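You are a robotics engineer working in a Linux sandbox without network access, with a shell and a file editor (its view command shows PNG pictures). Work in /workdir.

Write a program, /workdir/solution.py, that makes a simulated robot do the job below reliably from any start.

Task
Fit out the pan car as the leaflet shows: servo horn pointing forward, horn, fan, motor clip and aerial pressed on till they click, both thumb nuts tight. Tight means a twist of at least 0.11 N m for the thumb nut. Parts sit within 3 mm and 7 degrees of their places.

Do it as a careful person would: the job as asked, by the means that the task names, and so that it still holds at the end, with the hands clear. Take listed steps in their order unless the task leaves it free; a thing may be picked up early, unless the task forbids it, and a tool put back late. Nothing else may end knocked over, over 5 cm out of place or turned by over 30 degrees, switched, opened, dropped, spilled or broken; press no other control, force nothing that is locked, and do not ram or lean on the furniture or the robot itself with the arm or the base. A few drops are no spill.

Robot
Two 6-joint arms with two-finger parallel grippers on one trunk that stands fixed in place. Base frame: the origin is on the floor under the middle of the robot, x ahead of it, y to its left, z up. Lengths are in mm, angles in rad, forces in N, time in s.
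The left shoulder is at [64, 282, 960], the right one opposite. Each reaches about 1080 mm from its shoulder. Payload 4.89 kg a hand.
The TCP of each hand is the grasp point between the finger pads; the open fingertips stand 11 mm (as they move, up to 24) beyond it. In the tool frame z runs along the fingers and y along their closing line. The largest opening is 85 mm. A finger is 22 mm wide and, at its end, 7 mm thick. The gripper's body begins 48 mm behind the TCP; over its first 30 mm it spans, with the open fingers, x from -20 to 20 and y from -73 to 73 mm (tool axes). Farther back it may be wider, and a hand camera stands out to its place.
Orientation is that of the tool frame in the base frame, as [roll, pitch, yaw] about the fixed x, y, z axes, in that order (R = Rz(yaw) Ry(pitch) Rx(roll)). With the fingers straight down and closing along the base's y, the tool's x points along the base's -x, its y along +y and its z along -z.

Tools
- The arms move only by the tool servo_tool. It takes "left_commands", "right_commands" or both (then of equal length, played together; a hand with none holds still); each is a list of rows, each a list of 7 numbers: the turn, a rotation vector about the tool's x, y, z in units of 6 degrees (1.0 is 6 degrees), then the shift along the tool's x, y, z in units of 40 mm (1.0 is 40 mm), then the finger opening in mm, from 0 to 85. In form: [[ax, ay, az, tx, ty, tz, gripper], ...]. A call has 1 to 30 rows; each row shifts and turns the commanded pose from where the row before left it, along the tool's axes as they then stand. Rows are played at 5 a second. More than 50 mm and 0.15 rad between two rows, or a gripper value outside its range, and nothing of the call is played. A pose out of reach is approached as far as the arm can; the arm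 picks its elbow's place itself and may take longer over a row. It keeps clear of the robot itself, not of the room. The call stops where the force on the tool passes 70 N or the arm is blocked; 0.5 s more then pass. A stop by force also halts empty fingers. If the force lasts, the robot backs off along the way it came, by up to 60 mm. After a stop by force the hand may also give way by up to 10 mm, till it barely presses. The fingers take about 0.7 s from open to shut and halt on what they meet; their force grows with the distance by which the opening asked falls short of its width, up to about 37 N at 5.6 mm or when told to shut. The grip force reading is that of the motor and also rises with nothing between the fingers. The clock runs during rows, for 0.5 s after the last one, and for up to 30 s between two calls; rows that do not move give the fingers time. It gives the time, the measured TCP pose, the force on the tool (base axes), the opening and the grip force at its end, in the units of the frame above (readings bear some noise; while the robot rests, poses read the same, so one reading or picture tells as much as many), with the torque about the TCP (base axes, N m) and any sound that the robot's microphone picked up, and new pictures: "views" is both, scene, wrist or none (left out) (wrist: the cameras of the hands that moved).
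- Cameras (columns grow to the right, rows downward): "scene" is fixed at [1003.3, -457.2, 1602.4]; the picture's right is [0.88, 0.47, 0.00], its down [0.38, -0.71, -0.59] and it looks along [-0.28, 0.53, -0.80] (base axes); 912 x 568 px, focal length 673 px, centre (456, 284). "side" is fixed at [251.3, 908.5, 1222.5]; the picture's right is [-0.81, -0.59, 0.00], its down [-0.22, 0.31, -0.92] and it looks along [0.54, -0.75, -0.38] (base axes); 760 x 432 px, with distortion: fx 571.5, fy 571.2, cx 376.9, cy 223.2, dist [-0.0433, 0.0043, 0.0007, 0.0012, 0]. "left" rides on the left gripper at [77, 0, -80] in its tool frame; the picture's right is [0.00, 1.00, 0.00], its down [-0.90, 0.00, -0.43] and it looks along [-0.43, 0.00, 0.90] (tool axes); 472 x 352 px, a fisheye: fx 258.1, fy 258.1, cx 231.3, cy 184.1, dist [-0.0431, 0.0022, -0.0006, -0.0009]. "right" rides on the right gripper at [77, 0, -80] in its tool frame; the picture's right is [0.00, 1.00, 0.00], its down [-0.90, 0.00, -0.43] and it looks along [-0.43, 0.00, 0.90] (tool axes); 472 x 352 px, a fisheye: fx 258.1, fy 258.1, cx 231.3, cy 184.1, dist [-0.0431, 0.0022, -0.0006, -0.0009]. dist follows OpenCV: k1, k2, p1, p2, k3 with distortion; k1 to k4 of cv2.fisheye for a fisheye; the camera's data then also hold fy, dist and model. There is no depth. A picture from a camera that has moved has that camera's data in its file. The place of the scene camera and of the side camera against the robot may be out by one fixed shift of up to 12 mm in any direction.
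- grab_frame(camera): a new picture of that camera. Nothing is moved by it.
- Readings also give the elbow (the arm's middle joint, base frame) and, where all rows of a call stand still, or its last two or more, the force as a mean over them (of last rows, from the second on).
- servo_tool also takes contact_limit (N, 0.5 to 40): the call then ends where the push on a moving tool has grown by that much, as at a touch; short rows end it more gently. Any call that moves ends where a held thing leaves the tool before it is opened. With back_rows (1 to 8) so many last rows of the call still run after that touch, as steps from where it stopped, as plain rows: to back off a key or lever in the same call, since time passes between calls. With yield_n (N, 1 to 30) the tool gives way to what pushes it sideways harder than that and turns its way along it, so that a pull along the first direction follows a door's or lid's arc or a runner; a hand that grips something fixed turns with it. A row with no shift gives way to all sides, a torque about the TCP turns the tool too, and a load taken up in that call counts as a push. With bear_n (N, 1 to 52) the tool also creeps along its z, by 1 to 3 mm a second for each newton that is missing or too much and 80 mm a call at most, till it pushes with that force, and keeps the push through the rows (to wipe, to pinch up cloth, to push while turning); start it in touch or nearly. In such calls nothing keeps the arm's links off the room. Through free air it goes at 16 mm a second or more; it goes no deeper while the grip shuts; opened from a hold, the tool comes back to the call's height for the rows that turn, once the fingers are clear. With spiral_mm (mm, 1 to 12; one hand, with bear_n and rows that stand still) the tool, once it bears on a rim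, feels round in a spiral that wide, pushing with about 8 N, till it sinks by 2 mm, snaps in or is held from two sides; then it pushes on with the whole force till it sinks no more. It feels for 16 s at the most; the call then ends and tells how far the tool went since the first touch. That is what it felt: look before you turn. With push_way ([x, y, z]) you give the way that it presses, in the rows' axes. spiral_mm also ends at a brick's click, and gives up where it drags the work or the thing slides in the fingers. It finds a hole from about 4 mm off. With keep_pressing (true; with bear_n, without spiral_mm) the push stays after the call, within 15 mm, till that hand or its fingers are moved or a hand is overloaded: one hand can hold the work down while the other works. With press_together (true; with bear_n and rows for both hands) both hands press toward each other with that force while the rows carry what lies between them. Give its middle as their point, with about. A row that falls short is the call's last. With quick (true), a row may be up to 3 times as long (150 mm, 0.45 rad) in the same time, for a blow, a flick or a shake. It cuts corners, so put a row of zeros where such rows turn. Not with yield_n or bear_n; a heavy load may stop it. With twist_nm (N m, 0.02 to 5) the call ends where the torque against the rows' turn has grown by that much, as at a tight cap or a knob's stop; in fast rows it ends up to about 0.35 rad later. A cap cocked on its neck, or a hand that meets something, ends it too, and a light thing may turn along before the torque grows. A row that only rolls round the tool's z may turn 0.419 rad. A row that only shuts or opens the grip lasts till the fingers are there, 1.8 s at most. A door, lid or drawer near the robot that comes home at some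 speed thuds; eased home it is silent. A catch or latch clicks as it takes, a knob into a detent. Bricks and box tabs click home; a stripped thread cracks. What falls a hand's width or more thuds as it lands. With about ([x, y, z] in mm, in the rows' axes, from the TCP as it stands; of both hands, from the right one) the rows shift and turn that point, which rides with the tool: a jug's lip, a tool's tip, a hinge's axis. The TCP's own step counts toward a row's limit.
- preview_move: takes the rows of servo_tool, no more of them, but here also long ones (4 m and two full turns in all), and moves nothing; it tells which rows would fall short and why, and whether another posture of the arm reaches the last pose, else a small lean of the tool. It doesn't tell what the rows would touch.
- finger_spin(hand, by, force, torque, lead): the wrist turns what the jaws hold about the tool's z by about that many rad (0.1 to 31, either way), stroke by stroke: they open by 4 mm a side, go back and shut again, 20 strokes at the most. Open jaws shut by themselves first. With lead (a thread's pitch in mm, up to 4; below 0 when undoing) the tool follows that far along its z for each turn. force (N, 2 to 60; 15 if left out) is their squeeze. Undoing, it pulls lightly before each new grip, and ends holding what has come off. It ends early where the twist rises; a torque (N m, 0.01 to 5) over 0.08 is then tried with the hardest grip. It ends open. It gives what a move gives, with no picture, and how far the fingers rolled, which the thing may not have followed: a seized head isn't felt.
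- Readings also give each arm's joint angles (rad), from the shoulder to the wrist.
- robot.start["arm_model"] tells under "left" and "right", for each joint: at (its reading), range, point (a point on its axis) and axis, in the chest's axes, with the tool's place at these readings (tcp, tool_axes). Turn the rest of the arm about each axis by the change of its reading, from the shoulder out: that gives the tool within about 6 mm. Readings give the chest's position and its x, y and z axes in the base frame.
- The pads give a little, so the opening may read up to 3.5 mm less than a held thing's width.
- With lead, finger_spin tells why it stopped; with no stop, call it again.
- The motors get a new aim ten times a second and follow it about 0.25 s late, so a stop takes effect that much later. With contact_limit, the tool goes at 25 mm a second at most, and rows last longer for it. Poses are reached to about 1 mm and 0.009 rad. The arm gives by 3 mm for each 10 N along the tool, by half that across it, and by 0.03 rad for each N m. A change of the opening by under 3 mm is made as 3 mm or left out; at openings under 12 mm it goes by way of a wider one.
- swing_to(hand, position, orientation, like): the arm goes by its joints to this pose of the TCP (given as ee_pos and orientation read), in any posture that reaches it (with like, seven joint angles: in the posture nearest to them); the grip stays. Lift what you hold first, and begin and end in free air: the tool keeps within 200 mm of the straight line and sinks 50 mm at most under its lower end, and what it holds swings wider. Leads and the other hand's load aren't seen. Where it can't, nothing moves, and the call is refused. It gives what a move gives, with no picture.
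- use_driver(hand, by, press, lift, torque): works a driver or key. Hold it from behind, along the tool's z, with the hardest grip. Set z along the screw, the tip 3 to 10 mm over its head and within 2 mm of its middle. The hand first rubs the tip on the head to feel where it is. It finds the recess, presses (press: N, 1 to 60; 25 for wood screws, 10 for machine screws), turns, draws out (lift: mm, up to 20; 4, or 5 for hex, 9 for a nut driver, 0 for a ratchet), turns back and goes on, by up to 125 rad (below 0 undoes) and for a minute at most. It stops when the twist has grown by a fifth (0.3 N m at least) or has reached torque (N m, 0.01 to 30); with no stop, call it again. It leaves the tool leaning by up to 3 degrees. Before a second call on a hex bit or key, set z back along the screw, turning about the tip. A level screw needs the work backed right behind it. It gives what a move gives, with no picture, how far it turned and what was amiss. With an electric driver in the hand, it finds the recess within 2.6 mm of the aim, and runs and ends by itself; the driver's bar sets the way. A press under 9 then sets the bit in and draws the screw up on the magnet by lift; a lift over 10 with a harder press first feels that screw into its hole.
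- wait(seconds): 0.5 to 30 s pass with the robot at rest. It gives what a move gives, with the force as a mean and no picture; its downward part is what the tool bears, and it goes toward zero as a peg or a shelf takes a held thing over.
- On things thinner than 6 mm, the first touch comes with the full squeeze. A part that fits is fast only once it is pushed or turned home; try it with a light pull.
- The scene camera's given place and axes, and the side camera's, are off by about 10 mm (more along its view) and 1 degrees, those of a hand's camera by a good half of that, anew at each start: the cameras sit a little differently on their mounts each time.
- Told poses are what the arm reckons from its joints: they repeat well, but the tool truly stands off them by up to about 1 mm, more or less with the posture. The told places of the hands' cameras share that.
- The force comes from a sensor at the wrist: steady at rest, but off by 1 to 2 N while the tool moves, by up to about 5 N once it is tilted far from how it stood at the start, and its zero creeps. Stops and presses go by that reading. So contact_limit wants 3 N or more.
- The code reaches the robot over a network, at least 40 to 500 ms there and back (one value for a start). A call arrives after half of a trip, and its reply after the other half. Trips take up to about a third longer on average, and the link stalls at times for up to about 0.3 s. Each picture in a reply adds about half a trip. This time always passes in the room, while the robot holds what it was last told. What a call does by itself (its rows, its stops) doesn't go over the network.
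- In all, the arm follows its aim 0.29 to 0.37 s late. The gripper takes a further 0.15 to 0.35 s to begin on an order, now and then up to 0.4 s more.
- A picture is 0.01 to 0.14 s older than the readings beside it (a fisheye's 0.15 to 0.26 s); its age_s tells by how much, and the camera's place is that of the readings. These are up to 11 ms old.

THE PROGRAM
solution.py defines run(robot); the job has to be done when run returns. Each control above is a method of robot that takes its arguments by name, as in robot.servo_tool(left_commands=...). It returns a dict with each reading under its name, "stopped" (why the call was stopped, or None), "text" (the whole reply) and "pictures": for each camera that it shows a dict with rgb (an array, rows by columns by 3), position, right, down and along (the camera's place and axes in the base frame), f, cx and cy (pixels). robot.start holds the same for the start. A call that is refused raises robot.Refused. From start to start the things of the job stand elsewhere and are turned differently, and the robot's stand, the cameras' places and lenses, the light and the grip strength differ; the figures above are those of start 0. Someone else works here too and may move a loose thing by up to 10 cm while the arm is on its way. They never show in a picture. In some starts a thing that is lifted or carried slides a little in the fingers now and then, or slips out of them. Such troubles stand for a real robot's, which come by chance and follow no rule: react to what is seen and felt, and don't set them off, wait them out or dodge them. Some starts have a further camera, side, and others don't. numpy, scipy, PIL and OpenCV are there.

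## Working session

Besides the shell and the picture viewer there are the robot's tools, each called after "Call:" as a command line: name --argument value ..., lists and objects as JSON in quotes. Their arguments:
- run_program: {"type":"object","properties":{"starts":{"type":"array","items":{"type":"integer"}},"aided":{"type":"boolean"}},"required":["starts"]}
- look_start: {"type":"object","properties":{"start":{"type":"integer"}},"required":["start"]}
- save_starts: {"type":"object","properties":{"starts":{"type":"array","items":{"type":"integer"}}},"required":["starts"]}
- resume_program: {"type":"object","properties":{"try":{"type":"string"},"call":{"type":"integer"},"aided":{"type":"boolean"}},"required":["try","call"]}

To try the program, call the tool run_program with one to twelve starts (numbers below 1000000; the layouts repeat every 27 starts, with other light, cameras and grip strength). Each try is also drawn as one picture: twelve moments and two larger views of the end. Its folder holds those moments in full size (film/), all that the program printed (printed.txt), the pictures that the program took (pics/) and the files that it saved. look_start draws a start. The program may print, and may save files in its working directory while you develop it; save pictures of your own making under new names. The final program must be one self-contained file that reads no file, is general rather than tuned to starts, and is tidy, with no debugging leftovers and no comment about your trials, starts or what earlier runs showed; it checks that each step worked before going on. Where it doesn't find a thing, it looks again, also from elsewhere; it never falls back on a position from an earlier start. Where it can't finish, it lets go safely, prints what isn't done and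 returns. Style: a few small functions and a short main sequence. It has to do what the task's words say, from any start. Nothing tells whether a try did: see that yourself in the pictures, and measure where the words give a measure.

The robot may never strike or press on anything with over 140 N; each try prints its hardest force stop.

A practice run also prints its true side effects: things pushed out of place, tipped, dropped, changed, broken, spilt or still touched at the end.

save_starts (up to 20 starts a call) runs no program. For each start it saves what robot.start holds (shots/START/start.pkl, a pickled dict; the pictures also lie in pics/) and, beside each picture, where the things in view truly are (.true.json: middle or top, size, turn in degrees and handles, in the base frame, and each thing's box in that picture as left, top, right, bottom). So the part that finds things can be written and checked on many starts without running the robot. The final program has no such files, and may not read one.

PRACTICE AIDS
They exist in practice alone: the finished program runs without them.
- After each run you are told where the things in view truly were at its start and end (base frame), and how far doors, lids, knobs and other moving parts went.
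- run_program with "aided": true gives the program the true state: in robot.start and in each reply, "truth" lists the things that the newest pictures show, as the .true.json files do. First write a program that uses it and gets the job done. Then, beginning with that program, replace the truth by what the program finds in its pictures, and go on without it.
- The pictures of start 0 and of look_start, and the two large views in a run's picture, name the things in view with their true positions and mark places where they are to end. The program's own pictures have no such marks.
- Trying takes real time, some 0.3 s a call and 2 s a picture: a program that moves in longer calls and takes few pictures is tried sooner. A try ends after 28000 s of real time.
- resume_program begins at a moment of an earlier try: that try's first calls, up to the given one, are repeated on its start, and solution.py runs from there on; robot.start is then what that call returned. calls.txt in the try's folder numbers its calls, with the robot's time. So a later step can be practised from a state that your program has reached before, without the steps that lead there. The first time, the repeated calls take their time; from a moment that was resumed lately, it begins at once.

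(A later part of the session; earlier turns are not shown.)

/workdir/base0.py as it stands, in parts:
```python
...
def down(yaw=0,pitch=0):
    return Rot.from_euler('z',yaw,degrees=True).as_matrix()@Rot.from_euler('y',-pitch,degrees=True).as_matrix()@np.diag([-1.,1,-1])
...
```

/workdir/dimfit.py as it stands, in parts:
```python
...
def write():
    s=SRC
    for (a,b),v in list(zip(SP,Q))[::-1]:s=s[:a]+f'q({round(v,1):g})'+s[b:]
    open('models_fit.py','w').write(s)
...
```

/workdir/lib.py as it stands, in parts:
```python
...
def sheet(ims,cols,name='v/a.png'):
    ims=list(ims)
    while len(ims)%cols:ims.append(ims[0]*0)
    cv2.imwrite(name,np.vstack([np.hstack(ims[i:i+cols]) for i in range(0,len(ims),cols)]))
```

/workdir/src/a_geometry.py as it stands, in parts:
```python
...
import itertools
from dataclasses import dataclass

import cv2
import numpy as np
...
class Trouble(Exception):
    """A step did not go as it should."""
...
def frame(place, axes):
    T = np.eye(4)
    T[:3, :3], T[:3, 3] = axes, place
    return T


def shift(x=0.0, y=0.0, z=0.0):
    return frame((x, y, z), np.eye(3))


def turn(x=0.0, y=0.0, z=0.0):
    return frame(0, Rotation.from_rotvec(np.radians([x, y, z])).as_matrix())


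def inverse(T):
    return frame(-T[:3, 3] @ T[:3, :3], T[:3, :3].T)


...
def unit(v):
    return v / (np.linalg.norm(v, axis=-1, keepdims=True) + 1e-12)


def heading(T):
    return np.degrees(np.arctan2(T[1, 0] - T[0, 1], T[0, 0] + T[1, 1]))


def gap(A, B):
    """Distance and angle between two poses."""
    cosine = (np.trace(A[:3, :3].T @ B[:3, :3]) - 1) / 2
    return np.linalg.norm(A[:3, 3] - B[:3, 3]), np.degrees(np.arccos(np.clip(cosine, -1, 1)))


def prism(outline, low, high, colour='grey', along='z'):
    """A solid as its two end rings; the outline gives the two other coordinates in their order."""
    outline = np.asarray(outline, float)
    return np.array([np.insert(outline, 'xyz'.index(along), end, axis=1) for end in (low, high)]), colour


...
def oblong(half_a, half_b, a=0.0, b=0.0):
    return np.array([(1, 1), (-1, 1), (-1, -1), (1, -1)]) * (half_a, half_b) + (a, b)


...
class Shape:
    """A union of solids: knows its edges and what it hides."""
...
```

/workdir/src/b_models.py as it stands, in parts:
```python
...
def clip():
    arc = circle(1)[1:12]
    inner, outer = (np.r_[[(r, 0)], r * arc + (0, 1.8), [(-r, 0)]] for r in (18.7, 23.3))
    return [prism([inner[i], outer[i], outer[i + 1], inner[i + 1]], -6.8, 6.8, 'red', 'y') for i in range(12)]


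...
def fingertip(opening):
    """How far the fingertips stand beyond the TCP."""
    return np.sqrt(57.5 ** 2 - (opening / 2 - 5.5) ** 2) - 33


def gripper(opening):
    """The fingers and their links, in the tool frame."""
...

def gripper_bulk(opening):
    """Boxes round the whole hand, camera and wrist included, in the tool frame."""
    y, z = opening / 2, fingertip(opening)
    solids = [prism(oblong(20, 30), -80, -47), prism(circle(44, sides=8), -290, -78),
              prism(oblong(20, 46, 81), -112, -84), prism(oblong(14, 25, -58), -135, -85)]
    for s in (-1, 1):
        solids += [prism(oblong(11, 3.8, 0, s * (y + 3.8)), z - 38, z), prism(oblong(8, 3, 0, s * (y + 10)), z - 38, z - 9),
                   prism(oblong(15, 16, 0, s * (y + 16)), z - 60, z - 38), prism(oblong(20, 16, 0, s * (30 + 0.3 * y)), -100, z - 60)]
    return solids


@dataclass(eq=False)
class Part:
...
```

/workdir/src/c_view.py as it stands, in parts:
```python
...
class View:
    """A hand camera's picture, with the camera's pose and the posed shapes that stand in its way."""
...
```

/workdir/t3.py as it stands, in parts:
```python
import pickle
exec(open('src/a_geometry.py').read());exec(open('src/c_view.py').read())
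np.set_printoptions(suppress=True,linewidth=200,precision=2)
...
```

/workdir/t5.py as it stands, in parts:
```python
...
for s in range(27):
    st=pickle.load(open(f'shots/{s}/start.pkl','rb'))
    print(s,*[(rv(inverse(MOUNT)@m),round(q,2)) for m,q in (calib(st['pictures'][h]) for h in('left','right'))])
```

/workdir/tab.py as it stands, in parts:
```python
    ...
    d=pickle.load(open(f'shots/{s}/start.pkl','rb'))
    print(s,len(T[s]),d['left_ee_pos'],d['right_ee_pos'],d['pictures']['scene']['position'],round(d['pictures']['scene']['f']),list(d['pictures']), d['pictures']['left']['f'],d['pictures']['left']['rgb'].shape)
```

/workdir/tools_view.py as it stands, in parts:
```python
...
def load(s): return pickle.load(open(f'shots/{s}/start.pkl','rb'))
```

```bash
cd /workdir; export OMP_NUM_THREADS=1; df -h . | tail -1; python - <<'E'
import pickle,numpy as np
for s in range(0,27,3):
    d=pickle.load(open(f'shots/{s}/start.pkl','rb'));print(s,d['chest position'],d['chest axes'][0],d['arm_model']['left']['point'][0],d['left_ee_pos'],d['left_orientation'],d['right_ee_pos'])
s=open('src/b_models.py').read()
a=s.index('def gripper_bulk');b=s.index('@dataclass')
s=s[:a]+'''def lattice(boxes, spacing):
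    """Points on the skin of boxes, each given by its x, y and z ranges and mirrored in y."""
    points = []
    for box in boxes:
        steps = [np.linspace(a, b, int(np.ceil((b - a) / spacing)) + 1) for a, b in box]
        grid = np.array(list(itertools.product(*steps)))
        points += [grid[(grid[..., None] == box).any((1, 2))]]
    return np.concatenate(points + [p * (1, -1, 1) for p in points]).astype(np.float32)


@lru_cache(None)
def hand_points(least, most):
    """Points on the fingers, and on the rest of the hand, as it works between two openings."""
    y, wide, z = least / 2, most / 2, fingertip(least)
    fingers = [((-11, 11), (y, wide + 7.5), (z - 10, z)), ((-11, 11), (wide + 10, wide + 11), (z - 22, z - 12))]
    bulk = [((-8, 8), (y + 4, wide + 7), (z - 38, z - 24)), ((-14, 14), (y, wide + 28), (z - 60, z - 41)),
            ((-18, 18), (8, 46 + 0.5 * wide), (-84, -48)), ((-42, 42), (8, 38), (-290, -80)),
            ((62, 100), (8, 44), (-110, -84)), ((-70, -44), (8, 24), (-135, -86))]
    return lattice(fingers, 4), lattice(bulk, 16)


'''+s[b:]
open('src/b_models.py','w').write(s)
s=open('src/a_geometry.py').read()
s=s.replace("from dataclasses import dataclass\n","from dataclasses import dataclass\nfrom functools import lru_cache\n")
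open('src/a_geometry.py','w').write(s)
E
cat > src/e_hand.py <<'E'

# ---------------------------------------------------------------- the hands

DOWN = turn(y=180)
MOUNT = frame((77, 0, -80), [[0, -0.9031, -0.4294], [1, 0, 0], [0, -0.4294, 0.9031]])
STRETCH = 812


def raised(T, height):
    return shift(z=height) @ T


def tilt(T):
    """How far the fingers are from pointing straight down."""
    return np.degrees(np.arccos(np.clip(-T[..., 2, 2], -1, 1)))


@lru_cache(None)
def gripper_shape(opening):
    return Shape(gripper(opening) + [prism(oblong(19, 25), -90, -48)], 0)


class Hand:
    """One arm. Rows build on the commanded pose, so that pose is tracked here."""

    def __init__(self, robot, side):
        self.robot, self.side, self.reply = robot, side, robot.start
        self.sign = 1 if side == 'left' else -1
        self.base = np.add(robot.start['chest position'], robot.start['arm_model'][side]['point'][0])
        self.pose, self.opening, self.mount = self.measured(), 85.0, MOUNT
        self.load = self.hold = None

    def reading(self, name):
        return np.array(self.reply[f'{self.side}_{name}'], float)

    def measured(self):
        return frame(self.reading('ee_pos'), Rotation.from_euler('xyz', self.reading('orientation')).as_matrix())

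    def posture(self, T):
        """For tool poses: the span of the two long links, the last joint's angle and the arm's bearing."""
        wrist = T[..., :3, 3] - 242 * T[..., :3, 2] - self.base
        bearing = (np.arctan2(wrist[..., 1], wrist[..., 0])
                   + self.sign * np.arcsin(134 / np.maximum(np.linalg.norm(wrist[..., :2], axis=-1), 135)))
        side = np.stack([-np.sin(bearing), np.cos(bearing), 0 * bearing], axis=-1)
        link = unit(np.cross(T[..., :3, 2], side))
        roll = np.arctan2(-(T[..., :3, 1] * link).sum(-1), -(T[..., :3, 0] * link).sum(-1))
        return np.linalg.norm(wrist - 100 * link + self.sign * 134 * side, axis=-1), np.degrees(roll), np.degrees(bearing)

    def reaches(self, T):
        span, roll, _ = self.posture(T)
        return (span < STRETCH) & (abs(roll) < 168)

    def drawn_in(self, T):
        """The pose, moved towards the arm's foot as far as is needed to reach it."""
        inward = shift(*unit(self.base[:2] - T[:2, 3]))
        while self.posture(T)[0] > STRETCH + 2:
            T = inward @ T
        return T

    def way(self, start, goal):
        """Poses a row apart, easing in and out, and turning the way that the last joint allows."""
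        def coordinates(T):
            lean = unit(np.cross((0, 0, -1), T[:3, 2])) * tilt(T)
            _, roll, bearing = self.posture(T)
            yaw = heading(turn(*-lean) @ T @ DOWN)
            return np.r_[T[:3, 3], lean, yaw + 360 * round((roll + bearing - yaw) / 360)]

        a, b = coordinates(start), coordinates(goal)
        length = max(np.linalg.norm((b - a)[:3]) / 42, (np.linalg.norm((b - a)[3:6]) + abs(b - a)[6]) / 8)
        pace = np.r_[0.35, np.ones(int(np.ceil(length - 0.7))), 0.35] if length > 0.15 else np.ones(1)
        steps = a + np.cumsum(pace)[:, None] / pace.sum() * (b - a)
        return [self.drawn_in(shift(*c[:3]) @ turn(*c[3:6]) @ turn(z=c[6]) @ DOWN) for c in steps]

    def play(self, poses, look=False, **options):
        """Plays poses as rows; returns why the robot stopped short, if it did."""
        while poses:
            batch, poses, rows = poses[:30], poses[30:], []
            for T in batch:
                step, self.pose = inverse(self.pose) @ T, T
                spin = np.degrees(Rotation.from_matrix(step[:3, :3]).as_rotvec())
                rows.append(np.r_[spin / 6, step[:3, 3] / 40, self.opening].tolist())
            views = 'wrist' if look and not poses else 'none'
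            self.reply = self.robot.servo_tool(**{f'{self.side}_commands': rows}, views=views, **options)
            DEV.called(self, rows, options)  #D
            distance, angle = gap(self.pose, self.measured())
            if self.reply['stopped'] or options or distance > 4 or angle > 2:
                self.pose = self.measured()
            if self.reply['stopped']:
                return self.reply['stopped']
        return None

    def move(self, *goals, rest=0, look=False, **options):
        poses = [self.pose]
        for goal in goals:
            poses += self.way(poses[-1], goal)
        return self.play(poses[1:] + poses[-1:] * max(rest, 2 * look), look, **options)

    def set_opening(self, opening):
        self.opening = float(np.clip(opening, 0, 85))
        self.play([self.pose] * 3)

    def view(self):
        """What the camera sees from where the hand rests."""
        if self.side not in self.reply.get('pictures', {}):
            self.move(look=True)
        picture = self.reply['pictures'][self.side]
        told = frame(picture['position'], np.c_[picture['right'], picture['down'], picture['along']])
        DEV.told(self, told @ inverse(MOUNT))  #D
        self.pose = frame(told[:3, 3], Rotation.from_matrix(told[:3, :3]).as_matrix()) @ inverse(MOUNT)
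        fingers = gripper_shape(round(float(self.reading('gripper_width'))))
        return View(picture, self.pose @ self.mount, [(fingers, self.pose)])

    def calibrate(self, views):
        """Finds how the camera truly sits, from the open fingers, which stand still in all its pictures."""
        still = dict(views[0].picture, rgb=np.percentile([view.rgb for view in views], 60, axis=0))
        view, fingers, best = View(still, MOUNT), Shape(gripper(85), 1), (0, None)
        for offset in itertools.product((-5, 5), repeat=3):
            T = shift(*offset)
            for spread in ((3, 3, 3, 0.2, 0.2, 0.2), (1, 1, 1, 0.5, 0.5, 0.5)):
                T, met = fit(fingers, T, view, spread)
            best = max(best, (met, T), key=lambda result: result[0])
        if best[0] < 0.35:
            raise Trouble(f'the {self.side} camera does not show its fingers')
        self.mount = inverse(best[1]) @ MOUNT
E
```

```text
/dev/vda        252G  2.0G   80G   3% /
0 [0.1, 0.1, 960.2] [1.0, 0.0, 0.0] [60.0, 420.0, 0.0] [678.7, 302.7, 1029.6] [-3.141, 0.0, 3.141] [587.2, -303.7, 993.3]
3 [-0.1, 0.1, 960.0] [1.0, 0.0, 0.0] [60.0, 420.0, 0.0] [513.3, 225.2, 1048.8] [-3.141, 0.0, -3.141] [534.9, -167.7, 1043.7]
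6 [0.0, 0.1, 959.9] [1.0, 0.0, 0.0] [60.0, 420.0, 0.0] [547.3, 234.4, 1026.9] [3.141, 0.0, 3.142] [564.4, -345.4, 1069.7]
9 [0.0, -0.0, 959.9] [1.0, 0.0, 0.0] [60.0, 420.0, 0.0] [544.0, 135.4, 997.3] [3.142, 0.0, -3.141] [706.9, -355.8, 998.7]
12 [0.1, -0.1, 960.2] [1.0, 0.0, 0.0] [60.0, 420.0, 0.0] [583.6, 257.1, 1003.4] [3.141, 0.0, 3.142] [677.7, -221.4, 1035.1]
15 [0.0, -0.0, 959.8] [1.0, 0.0, 0.0] [60.0, 420.0, 0.0] [607.4, 320.0, 1032.3] [-3.142, 0.0, -3.14] [638.4, -197.3, 1064.7]
18 [0.0, 0.3, 960.0] [1.0, 0.0, 0.0] [60.0, 420.0, 0.0] [523.1, 202.7, 1100.2] [-3.141, 0.0, -3.14] [704.1, -341.2, 1036.9]
21 [0.0, -0.0, 960.0] [1.0, 0.0, 0.0] [60.0, 420.0, 0.0] [561.3, 221.7, 1035.7] [3.141, 0.002, -3.14] [543.4, -260.1, 1097.4]
24 [-0.1, -0.1, 960.0] [1.0, 0.0, 0.0] [60.0, 420.0, 0.0] [645.0, 404.4, 1000.6] [3.142, 0.002, -3.142] [641.9, -180.9, 1038.7]
```

```bash
cd /workdir; export OMP_NUM_THREADS=1; cat > src/z_dev.py <<'E'

class Dev:
    def __init__(s):
        s.f=None;s.views=[];s.ims=[];s.n=0;s.calls=0
    def log(s,*a):
        if s.f is None:s.f=open('dev.txt','w')
        np.set_printoptions(suppress=True,linewidth=250,precision=2)
        print(*[round(float(v),2) if isinstance(v,(float,np.floating)) else v for v in a],file=s.f,flush=True)
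    def rv(s,T):return np.r_[T[:3,3],np.degrees(Rotation.from_matrix(T[:3,:3]).as_rotvec())]
    def called(s,h,rows,o):
        r=h.reply;s.calls+=1
        extra=[l for l in r['text'].split('\n') if not l.startswith(('t:','left_','right_','chest','left joints allow','right joints allow'))]
        s.log(f'   #{s.calls} t{r["t"]}',h.side[0],len(rows),o or '','at',h.measured()[:3,3],'err',h.measured()[:3,3]-h.pose[:3,3],'F',h.reading('force'),'w',h.reading('gripper_width'),h.reading('finger_force'),r['stopped'] or '',' | '.join(extra)[:400])
    def told(s,h,T):
        s.log('      told-cmd',s.rv(inverse(h.pose)@T))
    def keep(s,tag,v,**k):
        s.views.append(dict(tag=tag,picture=v.picture,eye=v.eye,pose=v.blockers[0][1],**k))
    def dump(s):
        import pickle;pickle.dump(s.views,open('views.pkl','wb'))
DEV=Dev()
E
cat > build.sh <<'E'
#!/bin/sh
# dev build: all modules + optional extra main
cat /workdir/src/[a-z]_*.py $1 > /workdir/solution.py
E
chmod +x build.sh; sed -i 's/\[a-y\]_/[a-z]_/' lib.py
cat > m_survey.py <<'E'

def run(robot):
    H=[Hand(robot,'left'),Hand(robot,'right')]
    for h,ys in zip(H[::-1],((-260,-60),(120,320,520,700))):
        if h.side=='right':H[0].move(shift(600,420,1000)@DOWN)
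        V=[]
        for T in [shift(760,y,950)@turn(y=5)@DOWN for y in ys]+[shift(930,y,930)@turn(y=-15)@DOWN for y in ys[::-1]]:
            h.move(T,look=True);V.append(h.view())
        h.calibrate(V)
        for v in V:
            v.eye=v.blockers[0][1]@h.mount;DEV.keep(h.side,v,mount=h.mount)
        h.move(shift(560,520*h.sign,1000)@DOWN)
    DEV.dump()
E
./build.sh m_survey.py
```

```text
(no output)
```

Call:
run_program --starts '[1,3,8,13,14,18,23,24,26]'

```text
start 1: the program ran to its end; ended at 44 s after 15 calls; force stops 0; side effects: none; picture: runs/008_start1/film.png
truly, at the start (base frame, mm): pan car chassis middle [854.0, 107.0, 769.0], turned -93.0 degrees; steering servo middle [695.0, 360.0, 761.0], turned 80.0 degrees; radio receiver middle [665.0, 463.0, 748.0], turned 169.0 degrees; speed controller middle [699.0, 37.0, 752.0], turned -36.0 degrees; lap transponder middle [671.0, -123.0, 747.0], turned 64.0 degrees; short race battery middle [844.0, -311.0, 752.0], turned 81.0 degrees; battery strap middle [716.0, -71.0, 745.0], turned 175.0 degrees; foam bumper middle [963.0, 353.0, 749.0], turned -88.0 degrees; bumper brace middle [905.0, 427.0, 744.0], turned -93.0 degrees; brushless motor middle [1026.0, -214.0, 758.0], turned -27.0 degrees; servo horn middle [1009.0, 421.0, 745.0], turned 149.0 degrees; cooling fan middle [804.0, -214.0, 745.0], turned -12.0 degrees; motor clip middle [653.0, 246.0, 747.0], turned 20.0 degrees; aerial mast middle [670.0, 419.0, 782.0], turned -116.0 degrees; thumb nut middle [968.0, -202.0, 746.0], turned -60.0 degrees; thumb nut middle [890.0, -100.0, 746.0], turned -67.0 degrees
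truly, at the end (base frame, mm): pan car chassis middle [854.0, 107.0, 769.0], turned -93.0 degrees; steering servo middle [695.0, 360.0, 761.0], turned 80.0 degrees; radio receiver middle [665.0, 463.0, 748.0], turned 169.0 degrees; speed controller middle [699.0, 37.0, 752.0], turned -36.0 degrees; lap transponder middle [671.0, -123.0, 747.0], turned 64.0 degrees; short race battery middle [844.0, -311.0, 752.0], turned 81.0 degrees; battery strap middle [716.0, -71.0, 745.0], turned 175.0 degrees; foam bumper middle [963.0, 353.0, 749.0], turned -88.0 degrees; bumper brace middle [905.0, 427.0, 744.0], turned -93.0 degrees; brushless motor middle [1026.0, -214.0, 758.0], turned -27.0 degrees; servo horn middle [1009.0, 421.0, 745.0], turned 149.0 degrees; cooling fan middle [804.0, -214.0, 745.0], turned -12.0 degrees; motor clip middle [653.0, 246.0, 747.0], turned 20.0 degrees; aerial mast middle [670.0, 419.0, 782.0], turned -116.0 degrees; thumb nut middle [968.0, -202.0, 746.0], turned -60.0 degrees; thumb nut middle [890.0, -100.0, 746.0], turned -67.0 degrees

start 3: the program ran to its end; ended at 49 s after 15 calls; force stops 0; side effects: none; picture: runs/008_start3/film.png
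truly, at the start (base frame, mm): pan car chassis middle [858.0, 155.0, 769.0], turned -93.0 degrees; steering servo middle [697.0, 10.0, 761.0], turned 65.0 degrees; radio receiver middle [671.0, 365.0, 748.0], turned 179.0 degrees; speed controller middle [702.0, 294.0, 752.0], turned 74.0 degrees; lap transponder middle [829.0, 485.0, 747.0], turned -123.0 degrees; short race battery middle [829.0, -226.0, 752.0], turned 134.0 degrees; battery strap middle [927.0, -164.0, 745.0], turned 8.0 degrees; foam bumper middle [862.0, 399.0, 749.0], turned -91.0 degrees; bumper brace middle [792.0, 557.0, 744.0], turned 82.0 degrees; brushless motor middle [697.0, -192.0, 758.0], turned 18.0 degrees; servo horn middle [736.0, 515.0, 745.0], turned 0.0 degrees; cooling fan middle [681.0, -115.0, 745.0], turned -163.0 degrees; motor clip middle [867.0, -64.0, 747.0], turned 27.0 degrees; aerial mast middle [701.0, 417.0, 782.0], turned -61.0 degrees; thumb nut middle [708.0, -40.0, 746.0], turned -1.0 degrees; thumb nut middle [993.0, -22.0, 746.0], turned 41.0 degrees
truly, at the end (base frame, mm): pan car chassis middle [858.0, 155.0, 769.0], turned -93.0 degrees; steering servo middle [697.0, 10.0, 761.0], turned 65.0 degrees; radio receiver middle [671.0, 365.0, 748.0], turned 179.0 degrees; speed controller middle [702.0, 294.0, 752.0], turned 74.0 degrees; lap transponder middle [829.0, 485.0, 747.0], turned -123.0 degrees; short race battery middle [829.0, -226.0, 752.0], turned 134.0 degrees; battery strap middle [927.0, -164.0, 745.0], turned 8.0 degrees; foam bumper middle [862.0, 399.0, 749.0], turned -91.0 degrees; bumper brace middle [792.0, 557.0, 744.0], turned 82.0 degrees; brushless motor middle [697.0, -192.0, 758.0], turned 18.0 degrees; servo horn middle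 [736.0, 515.0, 745.0], turned 0.0 degrees; cooling fan middle [681.0, -115.0, 745.0], turned -163.0 degrees; motor clip middle [867.0, -64.0, 747.0], turned 27.0 degrees; aerial mast middle [701.0, 417.0, 782.0], turned -61.0 degrees; thumb nut middle [708.0, -40.0, 746.0], turned -1.0 degrees; thumb nut middle [993.0, -22.0, 746.0], turned 41.0 degrees

start 8: the program ran to its end; ended at 43 s after 15 calls; force stops 0; side effects: none; picture: runs/008_start8/film.png
truly, at the start (base frame, mm): pan car chassis middle [893.0, 211.0, 769.0], turned -93.0 degrees; steering servo middle [739.0, 356.0, 761.0], turned 17.0 degrees; radio receiver middle [679.0, 406.0, 748.0], turned -178.0 degrees; speed controller middle [722.0, 120.0, 752.0], turned 26.0 degrees; lap transponder middle [872.0, 608.0, 747.0], turned 46.0 degrees; short race battery middle [945.0, -25.0, 752.0], turned -94.0 degrees; battery strap middle [844.0, -216.0, 745.0], turned 55.0 degrees; foam bumper middle [874.0, 440.0, 749.0], turned -106.0 degrees; bumper brace middle [697.0, 613.0, 744.0], turned -115.0 degrees; brushless motor middle [701.0, -42.0, 758.0], turned -35.0 degrees; servo horn middle [709.0, 531.0, 745.0], turned 121.0 degrees; cooling fan middle [642.0, 68.0, 745.0], turned 102.0 degrees; motor clip middle [664.0, 304.0, 747.0], turned 99.0 degrees; aerial mast middle [746.0, 544.0, 782.0], turned -90.0 degrees; thumb nut middle [892.0, -142.0, 746.0], turned 122.0 degrees; thumb nut middle [946.0, -101.0, 746.0], turned -27.0 degrees
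truly, at the end (base frame, mm): pan car chassis middle [893.0, 211.0, 769.0], turned -93.0 degrees; steering servo middle [739.0, 356.0, 761.0], turned 17.0 degrees; radio receiver middle [679.0, 406.0, 748.0], turned -178.0 degrees; speed controller middle [722.0, 120.0, 752.0], turned 26.0 degrees; lap transponder middle [872.0, 608.0, 747.0], turned 46.0 degrees; short race battery middle [945.0, -25.0, 752.0], turned -94.0 degrees; battery strap middle [844.0, -216.0, 745.0], turned 55.0 degrees; foam bumper middle [874.0, 440.0, 749.0], turned -106.0 degrees; bumper brace middle [697.0, 613.0, 744.0], turned -115.0 degrees; brushless motor middle [701.0, -42.0, 758.0], turned -35.0 degrees; servo horn middle [709.0, 531.0, 745.0], turned 121.0 degrees; cooling fan middle [642.0, 68.0, 745.0], turned 102.0 degrees; motor clip middle [664.0, 304.0, 747.0], turned 99.0 degrees; aerial mast middle [746.0, 544.0, 782.0], turned -90.0 degrees; thumb nut middle [892.0, -142.0, 746.0], turned 122.0 degrees; thumb nut middle [946.0, -101.0, 746.0], turned -27.0 degrees

start 13: the program ran to its end; ended at 44 s after 15 calls; force stops 0; side effects: none; picture: runs/008_start13/film.png
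truly, at the start (base frame, mm): pan car chassis middle [876.0, 264.0, 769.0], turned -95.0 degrees; steering servo middle [805.0, 494.0, 761.0], turned 40.0 degrees; radio receiver middle [739.0, 498.0, 748.0], turned -160.0 degrees; speed controller middle [688.0, -18.0, 752.0], turned -94.0 degrees; lap transponder middle [660.0, 256.0, 747.0], turned 106.0 degrees; short race battery middle [1007.0, -9.0, 752.0], turned 88.0 degrees; battery strap middle [837.0, -167.0, 745.0], turned 69.0 degrees; foam bumper middle [914.0, 520.0, 749.0], turned 130.0 degrees; bumper brace middle [700.0, 671.0, 744.0], turned -46.0 degrees; brushless motor middle [1059.0, -88.0, 758.0], turned -147.0 degrees; servo horn middle [655.0, 309.0, 745.0], turned -83.0 degrees; cooling fan middle [690.0, -135.0, 745.0], turned -49.0 degrees; motor clip middle [890.0, -93.0, 747.0], turned -82.0 degrees; aerial mast middle [762.0, 553.0, 782.0], turned -70.0 degrees; thumb nut middle [839.0, -29.0, 746.0], turned -112.0 degrees; thumb nut middle [677.0, 123.0, 746.0], turned -80.0 degrees
truly, at the end (base frame, mm): pan car chassis middle [876.0, 264.0, 769.0], turned -95.0 degrees; steering servo middle [805.0, 494.0, 761.0], turned 40.0 degrees; radio receiver middle [739.0, 498.0, 748.0], turned -160.0 degrees; speed controller middle [688.0, -18.0, 752.0], turned -94.0 degrees; lap transponder middle [660.0, 256.0, 747.0], turned 106.0 degrees; short race battery middle [1007.0, -9.0, 752.0], turned 88.0 degrees; battery strap middle [837.0, -167.0, 745.0], turned 69.0 degrees; foam bumper middle [914.0, 520.0, 749.0], turned 130.0 degrees; bumper brace middle [700.0, 671.0, 744.0], turned -46.0 degrees; brushless motor middle [1059.0, -88.0, 758.0], turned -147.0 degrees;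 servo horn middle [655.0, 309.0, 745.0], turned -83.0 degrees; cooling fan middle [690.0, -135.0, 745.0], turned -49.0 degrees; motor clip middle [890.0, -93.0, 747.0], turned -82.0 degrees; aerial mast middle [762.0, 553.0, 782.0], turned -70.0 degrees; thumb nut middle [839.0, -29.0, 746.0], turned -112.0 degrees; thumb nut middle [677.0, 123.0, 746.0], turned -80.0 degrees

start 14: the program ran to its end; ended at 46 s after 15 calls; force stops 0; side effects: none; picture: runs/008_start14/film.png
truly, at the start (base frame, mm): pan car chassis middle [845.0, 266.0, 769.0], turned -90.0 degrees; steering servo middle [877.0, 633.0, 761.0], turned -171.0 degrees; radio receiver middle [649.0, 591.0, 748.0], turned 33.0 degrees; speed controller middle [975.0, 249.0, 752.0], turned 94.0 degrees; lap transponder middle [666.0, 364.0, 747.0], turned 59.0 degrees; short race battery middle [1039.0, -43.0, 752.0], turned 137.0 degrees; battery strap middle [814.0, -214.0, 745.0], turned 108.0 degrees; foam bumper middle [861.0, 522.0, 749.0], turned -57.0 degrees; bumper brace middle [800.0, 658.0, 744.0], turned 134.0 degrees; brushless motor middle [873.0, 16.0, 758.0], turned -103.0 degrees; servo horn middle [1033.0, 524.0, 745.0], turned -17.0 degrees; cooling fan middle [656.0, 306.0, 745.0], turned -147.0 degrees; motor clip middle [773.0, -66.0, 747.0], turned 97.0 degrees; aerial mast middle [696.0, 506.0, 782.0], turned -71.0 degrees; thumb nut middle [692.0, 223.0, 746.0], turned -56.0 degrees; thumb nut middle [734.0, -15.0, 746.0], turned -84.0 degrees
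truly, at the end (base frame, mm): pan car chassis middle [845.0, 266.0, 769.0], turned -90.0 degrees; steering servo middle [877.0, 633.0, 761.0], turned -171.0 degrees; radio receiver middle [649.0, 591.0, 748.0], turned 33.0 degrees; speed controller middle [975.0, 249.0, 752.0], turned 94.0 degrees; lap transponder middle [666.0, 364.0, 747.0], turned 59.0 degrees; short race battery middle [1039.0, -43.0, 752.0], turned 137.0 degrees; battery strap middle [814.0, -214.0, 745.0], turned 108.0 degrees; foam bumper middle [861.0, 522.0, 749.0], turned -57.0 degrees; bumper brace middle [800.0, 658.0, 744.0], turned 134.0 degrees; brushless motor middle [873.0, 16.0, 758.0], turned -103.0 degrees; servo horn middle [1033.0, 524.0, 745.0], turned -17.0 degrees; cooling fan middle [656.0, 306.0, 745.0], turned -147.0 degrees; motor clip middle [773.0, -66.0, 747.0], turned 97.0 degrees; aerial mast middle [696.0, 506.0, 782.0], turned -71.0 degrees; thumb nut middle [692.0, 223.0, 746.0], turned -56.0 degrees; thumb nut middle [734.0, -15.0, 746.0], turned -84.0 degrees

start 18: the program ran to its end; ended at 44 s after 15 calls; force stops 0; side effects: none; picture: runs/008_start18/film.png
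truly, at the start (base frame, mm): pan car chassis middle [926.0, 160.0, 769.0], turned -96.0 degrees; steering servo middle [768.0, 331.0, 761.0], turned 4.0 degrees; radio receiver middle [757.0, 517.0, 748.0], turned 141.0 degrees; speed controller middle [730.0, 182.0, 752.0], turned 96.0 degrees; lap transponder middle [764.0, 23.0, 747.0], turned -99.0 degrees; short race battery middle [1005.0, -94.0, 752.0], turned -79.0 degrees; battery strap middle [937.0, -211.0, 745.0], turned -121.0 degrees; foam bumper middle [913.0, 401.0, 749.0], turned -100.0 degrees; bumper brace middle [745.0, 439.0, 744.0], turned 53.0 degrees; brushless motor middle [820.0, -194.0, 758.0], turned -139.0 degrees; servo horn middle [1074.0, 419.0, 745.0], turned 132.0 degrees; cooling fan middle [726.0, 258.0, 745.0], turned 56.0 degrees; motor clip middle [890.0, -114.0, 747.0], turned -100.0 degrees; aerial mast middle [807.0, 371.0, 782.0], turned -74.0 degrees; thumb nut middle [759.0, -128.0, 746.0], turned 134.0 degrees; thumb nut middle [744.0, -207.0, 746.0], turned -78.0 degrees
truly, at the end (base frame, mm): pan car chassis middle [926.0, 160.0, 769.0], turned -96.0 degrees; steering servo middle [768.0, 331.0, 761.0], turned 4.0 degrees; radio receiver middle [757.0, 517.0, 748.0], turned 141.0 degrees; speed controller middle [730.0, 182.0, 752.0], turned 96.0 degrees; lap transponder middle [764.0, 23.0, 747.0], turned -99.0 degrees; short race battery middle [1005.0, -94.0, 752.0], turned -79.0 degrees; battery strap middle [937.0, -211.0, 745.0], turned -121.0 degrees; foam bumper middle [913.0, 401.0, 749.0], turned -100.0 degrees; bumper brace middle [745.0, 439.0, 744.0], turned 53.0 degrees; brushless motor middle [820.0, -194.0, 758.0], turned -139.0 degrees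; servo horn middle [1074.0, 419.0, 745.0], turned 132.0 degrees; cooling fan middle [726.0, 258.0, 745.0], turned 56.0 degrees; motor clip middle [890.0, -114.0, 747.0], turned -100.0 degrees; aerial mast middle [807.0, 371.0, 782.0], turned -74.0 degrees; thumb nut middle [759.0, -128.0, 746.0], turned 134.0 degrees; thumb nut middle [744.0, -207.0, 746.0], turned -78.0 degrees

start 23: the program ran to its end; ended at 46 s after 15 calls; force stops 0; side effects: none; picture: runs/008_start23/film.png
truly, at the start (base frame, mm): pan car chassis middle [895.0, 166.0, 769.0], turned -90.0 degrees; steering servo middle [744.0, 314.0, 761.0], turned 27.0 degrees; radio receiver middle [1037.0, 265.0, 748.0], turned -67.0 degrees; speed controller middle [729.0, -43.0, 752.0], turned 53.0 degrees; lap transponder middle [814.0, 535.0, 747.0], turned -4.0 degrees; short race battery middle [941.0, -58.0, 752.0], turned 102.0 degrees; battery strap middle [1089.0, -191.0, 745.0], turned 18.0 degrees; foam bumper middle [907.0, 398.0, 749.0], turned -88.0 degrees; bumper brace middle [741.0, 402.0, 744.0], turned 143.0 degrees; brushless motor middle [757.0, -126.0, 758.0], turned -35.0 degrees; servo horn middle [695.0, 132.0, 745.0], turned 20.0 degrees; cooling fan middle [717.0, 78.0, 745.0], turned -50.0 degrees; motor clip middle [822.0, -254.0, 747.0], turned 176.0 degrees; aerial mast middle [900.0, 486.0, 782.0], turned -73.0 degrees; thumb nut middle [940.0, -141.0, 746.0], turned -16.0 degrees; thumb nut middle [918.0, -191.0, 746.0], turned -132.0 degrees
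truly, at the end (base frame, mm): pan car chassis middle [895.0, 166.0, 769.0], turned -90.0 degrees; steering servo middle [744.0, 314.0, 761.0], turned 27.0 degrees; radio receiver middle [1037.0, 265.0, 748.0], turned -67.0 degrees; speed controller middle [729.0, -43.0, 752.0], turned 53.0 degrees; lap transponder middle [814.0, 535.0, 747.0], turned -4.0 degrees; short race battery middle [941.0, -58.0, 752.0], turned 102.0 degrees; battery strap middle [1089.0, -191.0, 745.0], turned 18.0 degrees; foam bumper middle [907.0, 398.0, 749.0], turned -88.0 degrees; bumper brace middle [741.0, 402.0, 744.0], turned 143.0 degrees; brushless motor middle [757.0, -126.0, 758.0], turned -35.0 degrees; servo horn middle [695.0, 132.0, 745.0], turned 20.0 degrees; cooling fan middle [717.0, 78.0, 745.0], turned -50.0 degrees; motor clip middle [822.0, -254.0, 747.0], turned 176.0 degrees; aerial mast middle [900.0, 486.0, 782.0], turned -73.0 degrees; thumb nut middle [940.0, -141.0, 746.0], turned -16.0 degrees; thumb nut middle [918.0, -191.0, 746.0], turned -132.0 degrees

start 24: the program ran to its end; ended at 43 s after 15 calls; force stops 0; side effects: none; picture: runs/008_start24/film.png
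truly, at the start (base frame, mm): pan car chassis middle [845.0, 216.0, 769.0], turned -90.0 degrees; steering servo middle [935.0, 525.0, 761.0], turned 71.0 degrees; radio receiver middle [764.0, 600.0, 748.0], turned -177.0 degrees; speed controller middle [701.0, 65.0, 752.0], turned -126.0 degrees; lap transponder middle [651.0, 404.0, 747.0], turned -111.0 degrees; short race battery middle [913.0, -33.0, 752.0], turned 62.0 degrees; battery strap middle [825.0, -155.0, 745.0], turned 90.0 degrees; foam bumper middle [1123.0, 413.0, 749.0], turned -78.0 degrees; bumper brace middle [745.0, 436.0, 744.0], turned -98.0 degrees; brushless motor middle [814.0, -237.0, 758.0], turned -62.0 degrees; servo horn middle [707.0, 364.0, 745.0], turned -124.0 degrees; cooling fan middle [722.0, -104.0, 745.0], turned 75.0 degrees; motor clip middle [690.0, 250.0, 747.0], turned 133.0 degrees; aerial mast middle [797.0, 540.0, 782.0], turned -73.0 degrees; thumb nut middle [974.0, 155.0, 746.0], turned 69.0 degrees; thumb nut middle [700.0, 165.0, 746.0], turned -26.0 degrees
truly, at the end (base frame, mm): pan car chassis middle [845.0, 216.0, 769.0], turned -90.0 degrees; steering servo middle [935.0, 525.0, 761.0], turned 71.0 degrees; radio receiver middle [764.0, 600.0, 748.0], turned -177.0 degrees; speed controller middle [701.0, 65.0, 752.0], turned -126.0 degrees; lap transponder middle [651.0, 404.0, 747.0], turned -111.0 degrees; short race battery middle [913.0, -33.0, 752.0], turned 62.0 degrees; battery strap middle [825.0, -155.0, 745.0], turned 90.0 degrees; foam bumper middle [1123.0, 413.0, 749.0], turned -78.0 degrees; bumper brace middle [745.0, 436.0, 744.0], turned -98.0 degrees; brushless motor middle [814.0, -237.0, 758.0], turned -62.0 degrees;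 servo horn middle [707.0, 364.0, 745.0], turned -124.0 degrees; cooling fan middle [722.0, -104.0, 745.0], turned 75.0 degrees; motor clip middle [690.0, 250.0, 747.0], turned 133.0 degrees; aerial mast middle [797.0, 540.0, 782.0], turned -73.0 degrees; thumb nut middle [974.0, 155.0, 746.0], turned 69.0 degrees; thumb nut middle [700.0, 165.0, 746.0], turned -26.0 degrees

start 26: the program ran to its end; ended at 45 s after 15 calls; force stops 0; side effects: none; picture: runs/008_start26/film.png
truly, at the start (base frame, mm): pan car chassis middle [875.0, 224.0, 769.0], turned 90.0 degrees; steering servo middle [661.0, 408.0, 761.0], turned 161.0 degrees; radio receiver middle [667.0, 286.0, 748.0], turned -72.0 degrees; speed controller middle [694.0, 30.0, 752.0], turned 39.0 degrees; lap transponder middle [728.0, 369.0, 747.0], turned -18.0 degrees; short race battery middle [947.0, -11.0, 752.0], turned -104.0 degrees; battery strap middle [910.0, -143.0, 745.0], turned 93.0 degrees; foam bumper middle [878.0, 489.0, 749.0], turned -63.0 degrees; bumper brace middle [712.0, 597.0, 744.0], turned -23.0 degrees; brushless motor middle [694.0, -142.0, 758.0], turned 139.0 degrees; servo horn middle [872.0, 629.0, 745.0], turned 137.0 degrees; cooling fan middle [689.0, -63.0, 745.0], turned -68.0 degrees; motor clip middle [691.0, 103.0, 747.0], turned 34.0 degrees; aerial mast middle [651.0, 505.0, 782.0], turned -77.0 degrees; thumb nut middle [790.0, -249.0, 746.0], turned -20.0 degrees; thumb nut middle [698.0, 193.0, 746.0], turned -62.0 degrees
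truly, at the end (base frame, mm): pan car chassis middle [875.0, 224.0, 769.0], turned 90.0 degrees; steering servo middle [661.0, 408.0, 761.0], turned 161.0 degrees; radio receiver middle [667.0, 286.0, 748.0], turned -72.0 degrees; speed controller middle [694.0, 30.0, 752.0], turned 39.0 degrees; lap transponder middle [728.0, 369.0, 747.0], turned -18.0 degrees; short race battery middle [947.0, -11.0, 752.0], turned -104.0 degrees; battery strap middle [910.0, -143.0, 745.0], turned 93.0 degrees; foam bumper middle [878.0, 489.0, 749.0], turned -63.0 degrees; bumper brace middle [712.0, 597.0, 744.0], turned -23.0 degrees; brushless motor middle [694.0, -142.0, 758.0], turned 139.0 degrees; servo horn middle [872.0, 629.0, 745.0], turned 137.0 degrees; cooling fan middle [689.0, -63.0, 745.0], turned -68.0 degrees; motor clip middle [691.0, 103.0, 747.0], turned 34.0 degrees; aerial mast middle [651.0, 505.0, 782.0], turned -77.0 degrees; thumb nut middle [790.0, -249.0, 746.0], turned -20.0 degrees; thumb nut middle [698.0, 193.0, 746.0], turned -62.0 degrees
```

```bash
cd /workdir; ls runs; cat runs/*_start24/dev.txt | cut -c1-200
```

```text
002_start1
004_start0
005_start0
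006_start0
007_start22
008_start1
008_start13
008_start14
008_start18
008_start23
008_start24
008_start26
008_start3
008_start8
   #1 t1.4 l 3  at [ 599.9  419.6 1000.3] err [-0.1 -0.4  0.3] F [0.5 0.4 0.2] w 85.2 0.0  
   #2 t3.7 r 8  at [ 759.4 -260.   949.8] err [-0.6  0.  -0.2] F [-0.2  0.2 -0.6] w 85.2 0.0  
      told-cmd [-3.97 -0.7   7.39  0.09 -0.25 -0.09]
   #3 t6.3 r 9  at [757.1 -59.  957.9] err [-2.9  1.   7.9] F [-0.3  0.2 -0.6] w 85.2 0.1  
      told-cmd [-4.5  -0.56  7.06  0.   -0.12 -0.09]
   #4 t8.8 r 8  at [926.  -60.2 938. ] err [-4.  -0.2  8. ] F [-0.2 -0.6  0. ] w 85.2 0.0  
      told-cmd [-4.54 -0.44  7.55 -0.04 -0.05 -0.  ]
   #5 t11.4 r 9  at [ 923.2 -259.4  935.2] err [-6.8  0.6  5.2] F [-0.5  0.5  0.2] w 85.2 0.0  
      told-cmd [-4.61 -0.72  7.35 -0.04 -0.06 -0.02]
   #6 t16.8 r 13  at [ 552.3 -518.5 1004.7] err [-7.7  1.5  4.7] F [-0.1 -0.2 -0.7] w 85.2 0.1  
   #7 t20.0 l 12  at [760.1 120.2 950.1] err [0.1 0.2 0.1] F [-0.8  0.3 -0.5] w 85.2 0.0  
      told-cmd [-1.11 -0.42 -0.18 -0.11 -0.32 -0.17]
   #8 t22.6 l 9  at [759.9 320.6 949.8] err [-0.1  0.6 -0.2] F [-0.3  0.1 -0.2] w 85.2 0.0  
      told-cmd [-0.74 -0.14  0.06  0.15  0.27 -0.13]
   #9 t25.2 l 9  at [759.5 520.8 949.7] err [-0.5  0.8 -0.3] F [ 0.  -0.2 -0.5] w 85.2 0.0  
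      told-cmd [-0.52  0.43  0.4  -0.22  0.03  0.36]
   #10 t27.6 l 8  at [758.8 700.5 949.4] err [-1.2  0.5 -0.6] F [ 0.7  0.  -0.5] w 85.2 0.0  
      told-cmd [-0.11 -0.01  0.8   0.21 -0.33  0.01]
   #11 t30.0 l 8  at [928.8 700.3 929.1] err [-1.2  0.3 -0.9] F [ 0.9 -0.5  0.7] w 85.2 0.1  
      told-cmd [ 0.31 -0.21  0.69  0.08  0.3  -0.07]
   #12 t32.5 l 8  at [929.  520.3 929.1] err [-1.   0.3 -0.9] F [ 0.5 -0.1  0.6] w 85.2 0.0  
      told-cmd [-0.04 -0.42  0.55 -0.29  0.1   0.02]
   #13 t35.1 l 9  at [928.6 320.6 930.2] err [-1.4  0.6  0.2] F [ 0.7 -0.2  0.1] w 85.2 0.0  
      told-cmd [ 0.24  0.26 -0.52 -0.06 -0.35 -0.05]
   #14 t37.7 l 9  at [928.8 120.5 929.7] err [-1.2  0.5 -0.3] F [ 1.6 -0.1  0.8] w 85.2 0.1  
      told-cmd [ 0.34  0.01  0.03  0.28  0.1  -0.15]
   #15 t43.4 l 15  at [ 560.4  521.4 1002.2] err [0.4 1.4 2.2] F [ 0.5 -0.1 -0.2] w 85.2 0.1  
```

```bash
cd /workdir; export OMP_NUM_THREADS=1
python - <<'E'
s=open('src/e_hand.py').read()
s=s.replace("MOUNT = frame((77, 0, -80), [[0, -0.9031, -0.4294], [1, 0, 0], [0, -0.4294, 0.9031]])\n","")
s=s.replace("""        self.pose, self.opening, self.mount = self.measured(), 85.0, MOUNT
        self.load = self.hold = None
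""","""        self.pose, self.opening, self.load, self.hold = self.measured(), 85.0, None, None
        camera = robot.start['pictures'][side]
        axes = Rotation.from_matrix(np.c_[camera['right'], camera['down'], camera['along']]).as_matrix()
        self.mount = inverse(self.pose) @ frame(camera['position'], axes)
""")
a=s.index("        picture = self.reply['pictures'][self.side]");b=s.index("        fingers = gripper_shape")
s=s[:a]+"""        error = inverse(self.pose) @ self.measured()
        DEV.log('      read-cmd', DEV.rv(error))  #D
        self.pose = self.pose @ shift(*0.4 * error[:3, 3]) @ turn(*0.25 * spin_of(error))
"""+s[b:]
s=s.replace("return View(picture, self.pose @ self.mount","return View(self.reply['pictures'][self.side], self.pose @ self.mount")
s=s.replace("""                spin = np.degrees(Rotation.from_matrix(step[:3, :3]).as_rotvec())
                rows.append(np.r_[spin / 6,""","""                rows.append(np.r_[spin_of(step) / 6,""")
s=s.replace("View(still, MOUNT)","View(still, self.mount)").replace("inverse(best[1]) @ MOUNT","inverse(best[1]) @ self.mount\n        for view in views:\n            view.eye = view.blockers[0][1] @ self.mount")
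open('src/e_hand.py','w').write(s)
s=open('src/a_geometry.py').read()
s=s.replace("def inverse(T):","def spin_of(T):\n    return np.degrees(Rotation.from_matrix(T[:3, :3]).as_rotvec())\n\n\ndef inverse(T):")
s=s.replace("""    cosine = (np.trace(A[:3, :3].T @ B[:3, :3]) - 1) / 2
    return np.linalg.norm(A[:3, 3] - B[:3, 3]), np.degrees(np.arccos(np.clip(cosine, -1, 1)))""","""    return np.linalg.norm(A[:3, 3] - B[:3, 3]), np.linalg.norm(spin_of(inverse(A) @ B))""")
open('src/a_geometry.py','w').write(s)
E
cat > surv.py <<'E'
from lib import *
STARTS=[1,3,8,13,14,18,23,24,26]
class R0:
    def __init__(s,st):s.start=pickle.load(open(f'/workdir/shots/{st%27}/start.pkl','rb'))
def views(st):
    rb=R0(st);H={k:Hand(rb,k) for k in('left','right')};out=[]
    for d in pickle.load(open(f'/workdir/runs/008_start{st}/views.pkl','rb')):
        c=d['picture'];told=frame(c['position'],Rotation.from_matrix(np.c_[c['right'],c['down'],c['along']]).as_matrix())
        pose=told@inverse(H[d['tag']].mount);out.append(View(c,pose@d['mount'],[(gripper_shape(85),pose)]))
    return out
NAMES={'lap transponder':'transponder','steering servo':'servo','servo horn':'horn','speed controller':'speed controller','radio receiver':'receiver','cooling fan':'fan','brushless motor':'motor','motor clip':'motor clip','short race battery':'battery','battery strap':'strap','thumb nut':'nut','foam bumper':'foam bumper','bumper brace':'brace','aerial mast':'aerial','pan car chassis':'car'}
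def pose_of(t):
    n=NAMES[t['name']];T=shift(t['centre'][0],t['centre'][1],t['foot_top_z'][0])@turn(z=t['yaw'])
    return n,T@{'horn':turn(z=180)@shift(-8.5),'motor':turn(z=180)@shift(0,6.6),'motor clip':shift(0,12.5,6.8)@turn(x=90),'foam bumper':turn(z=180)@shift(1),'car':turn(z=180),'servo':turn(z=180)}.get(n,np.eye(4))
def truth(st):
    th={}
    for f in sorted(glob.glob(f'/workdir/shots/{st%27}/pics/*.true.json')):
        for t in json.load(open(f))['things']:th[t['name'],tuple(t['centre'])]=t
    return [pose_of(t) for t in th.values()]
E
cat > t6.py <<'E'
from surv import *
ims=[]
for st in (1,14,18,24):
    V=views(st);ims+=[V[i].rgb[:,:,::-1] for i in(0,3,5,10)]
sheet(ims,4)
E
python t6.py
```

```text
(no output)
```

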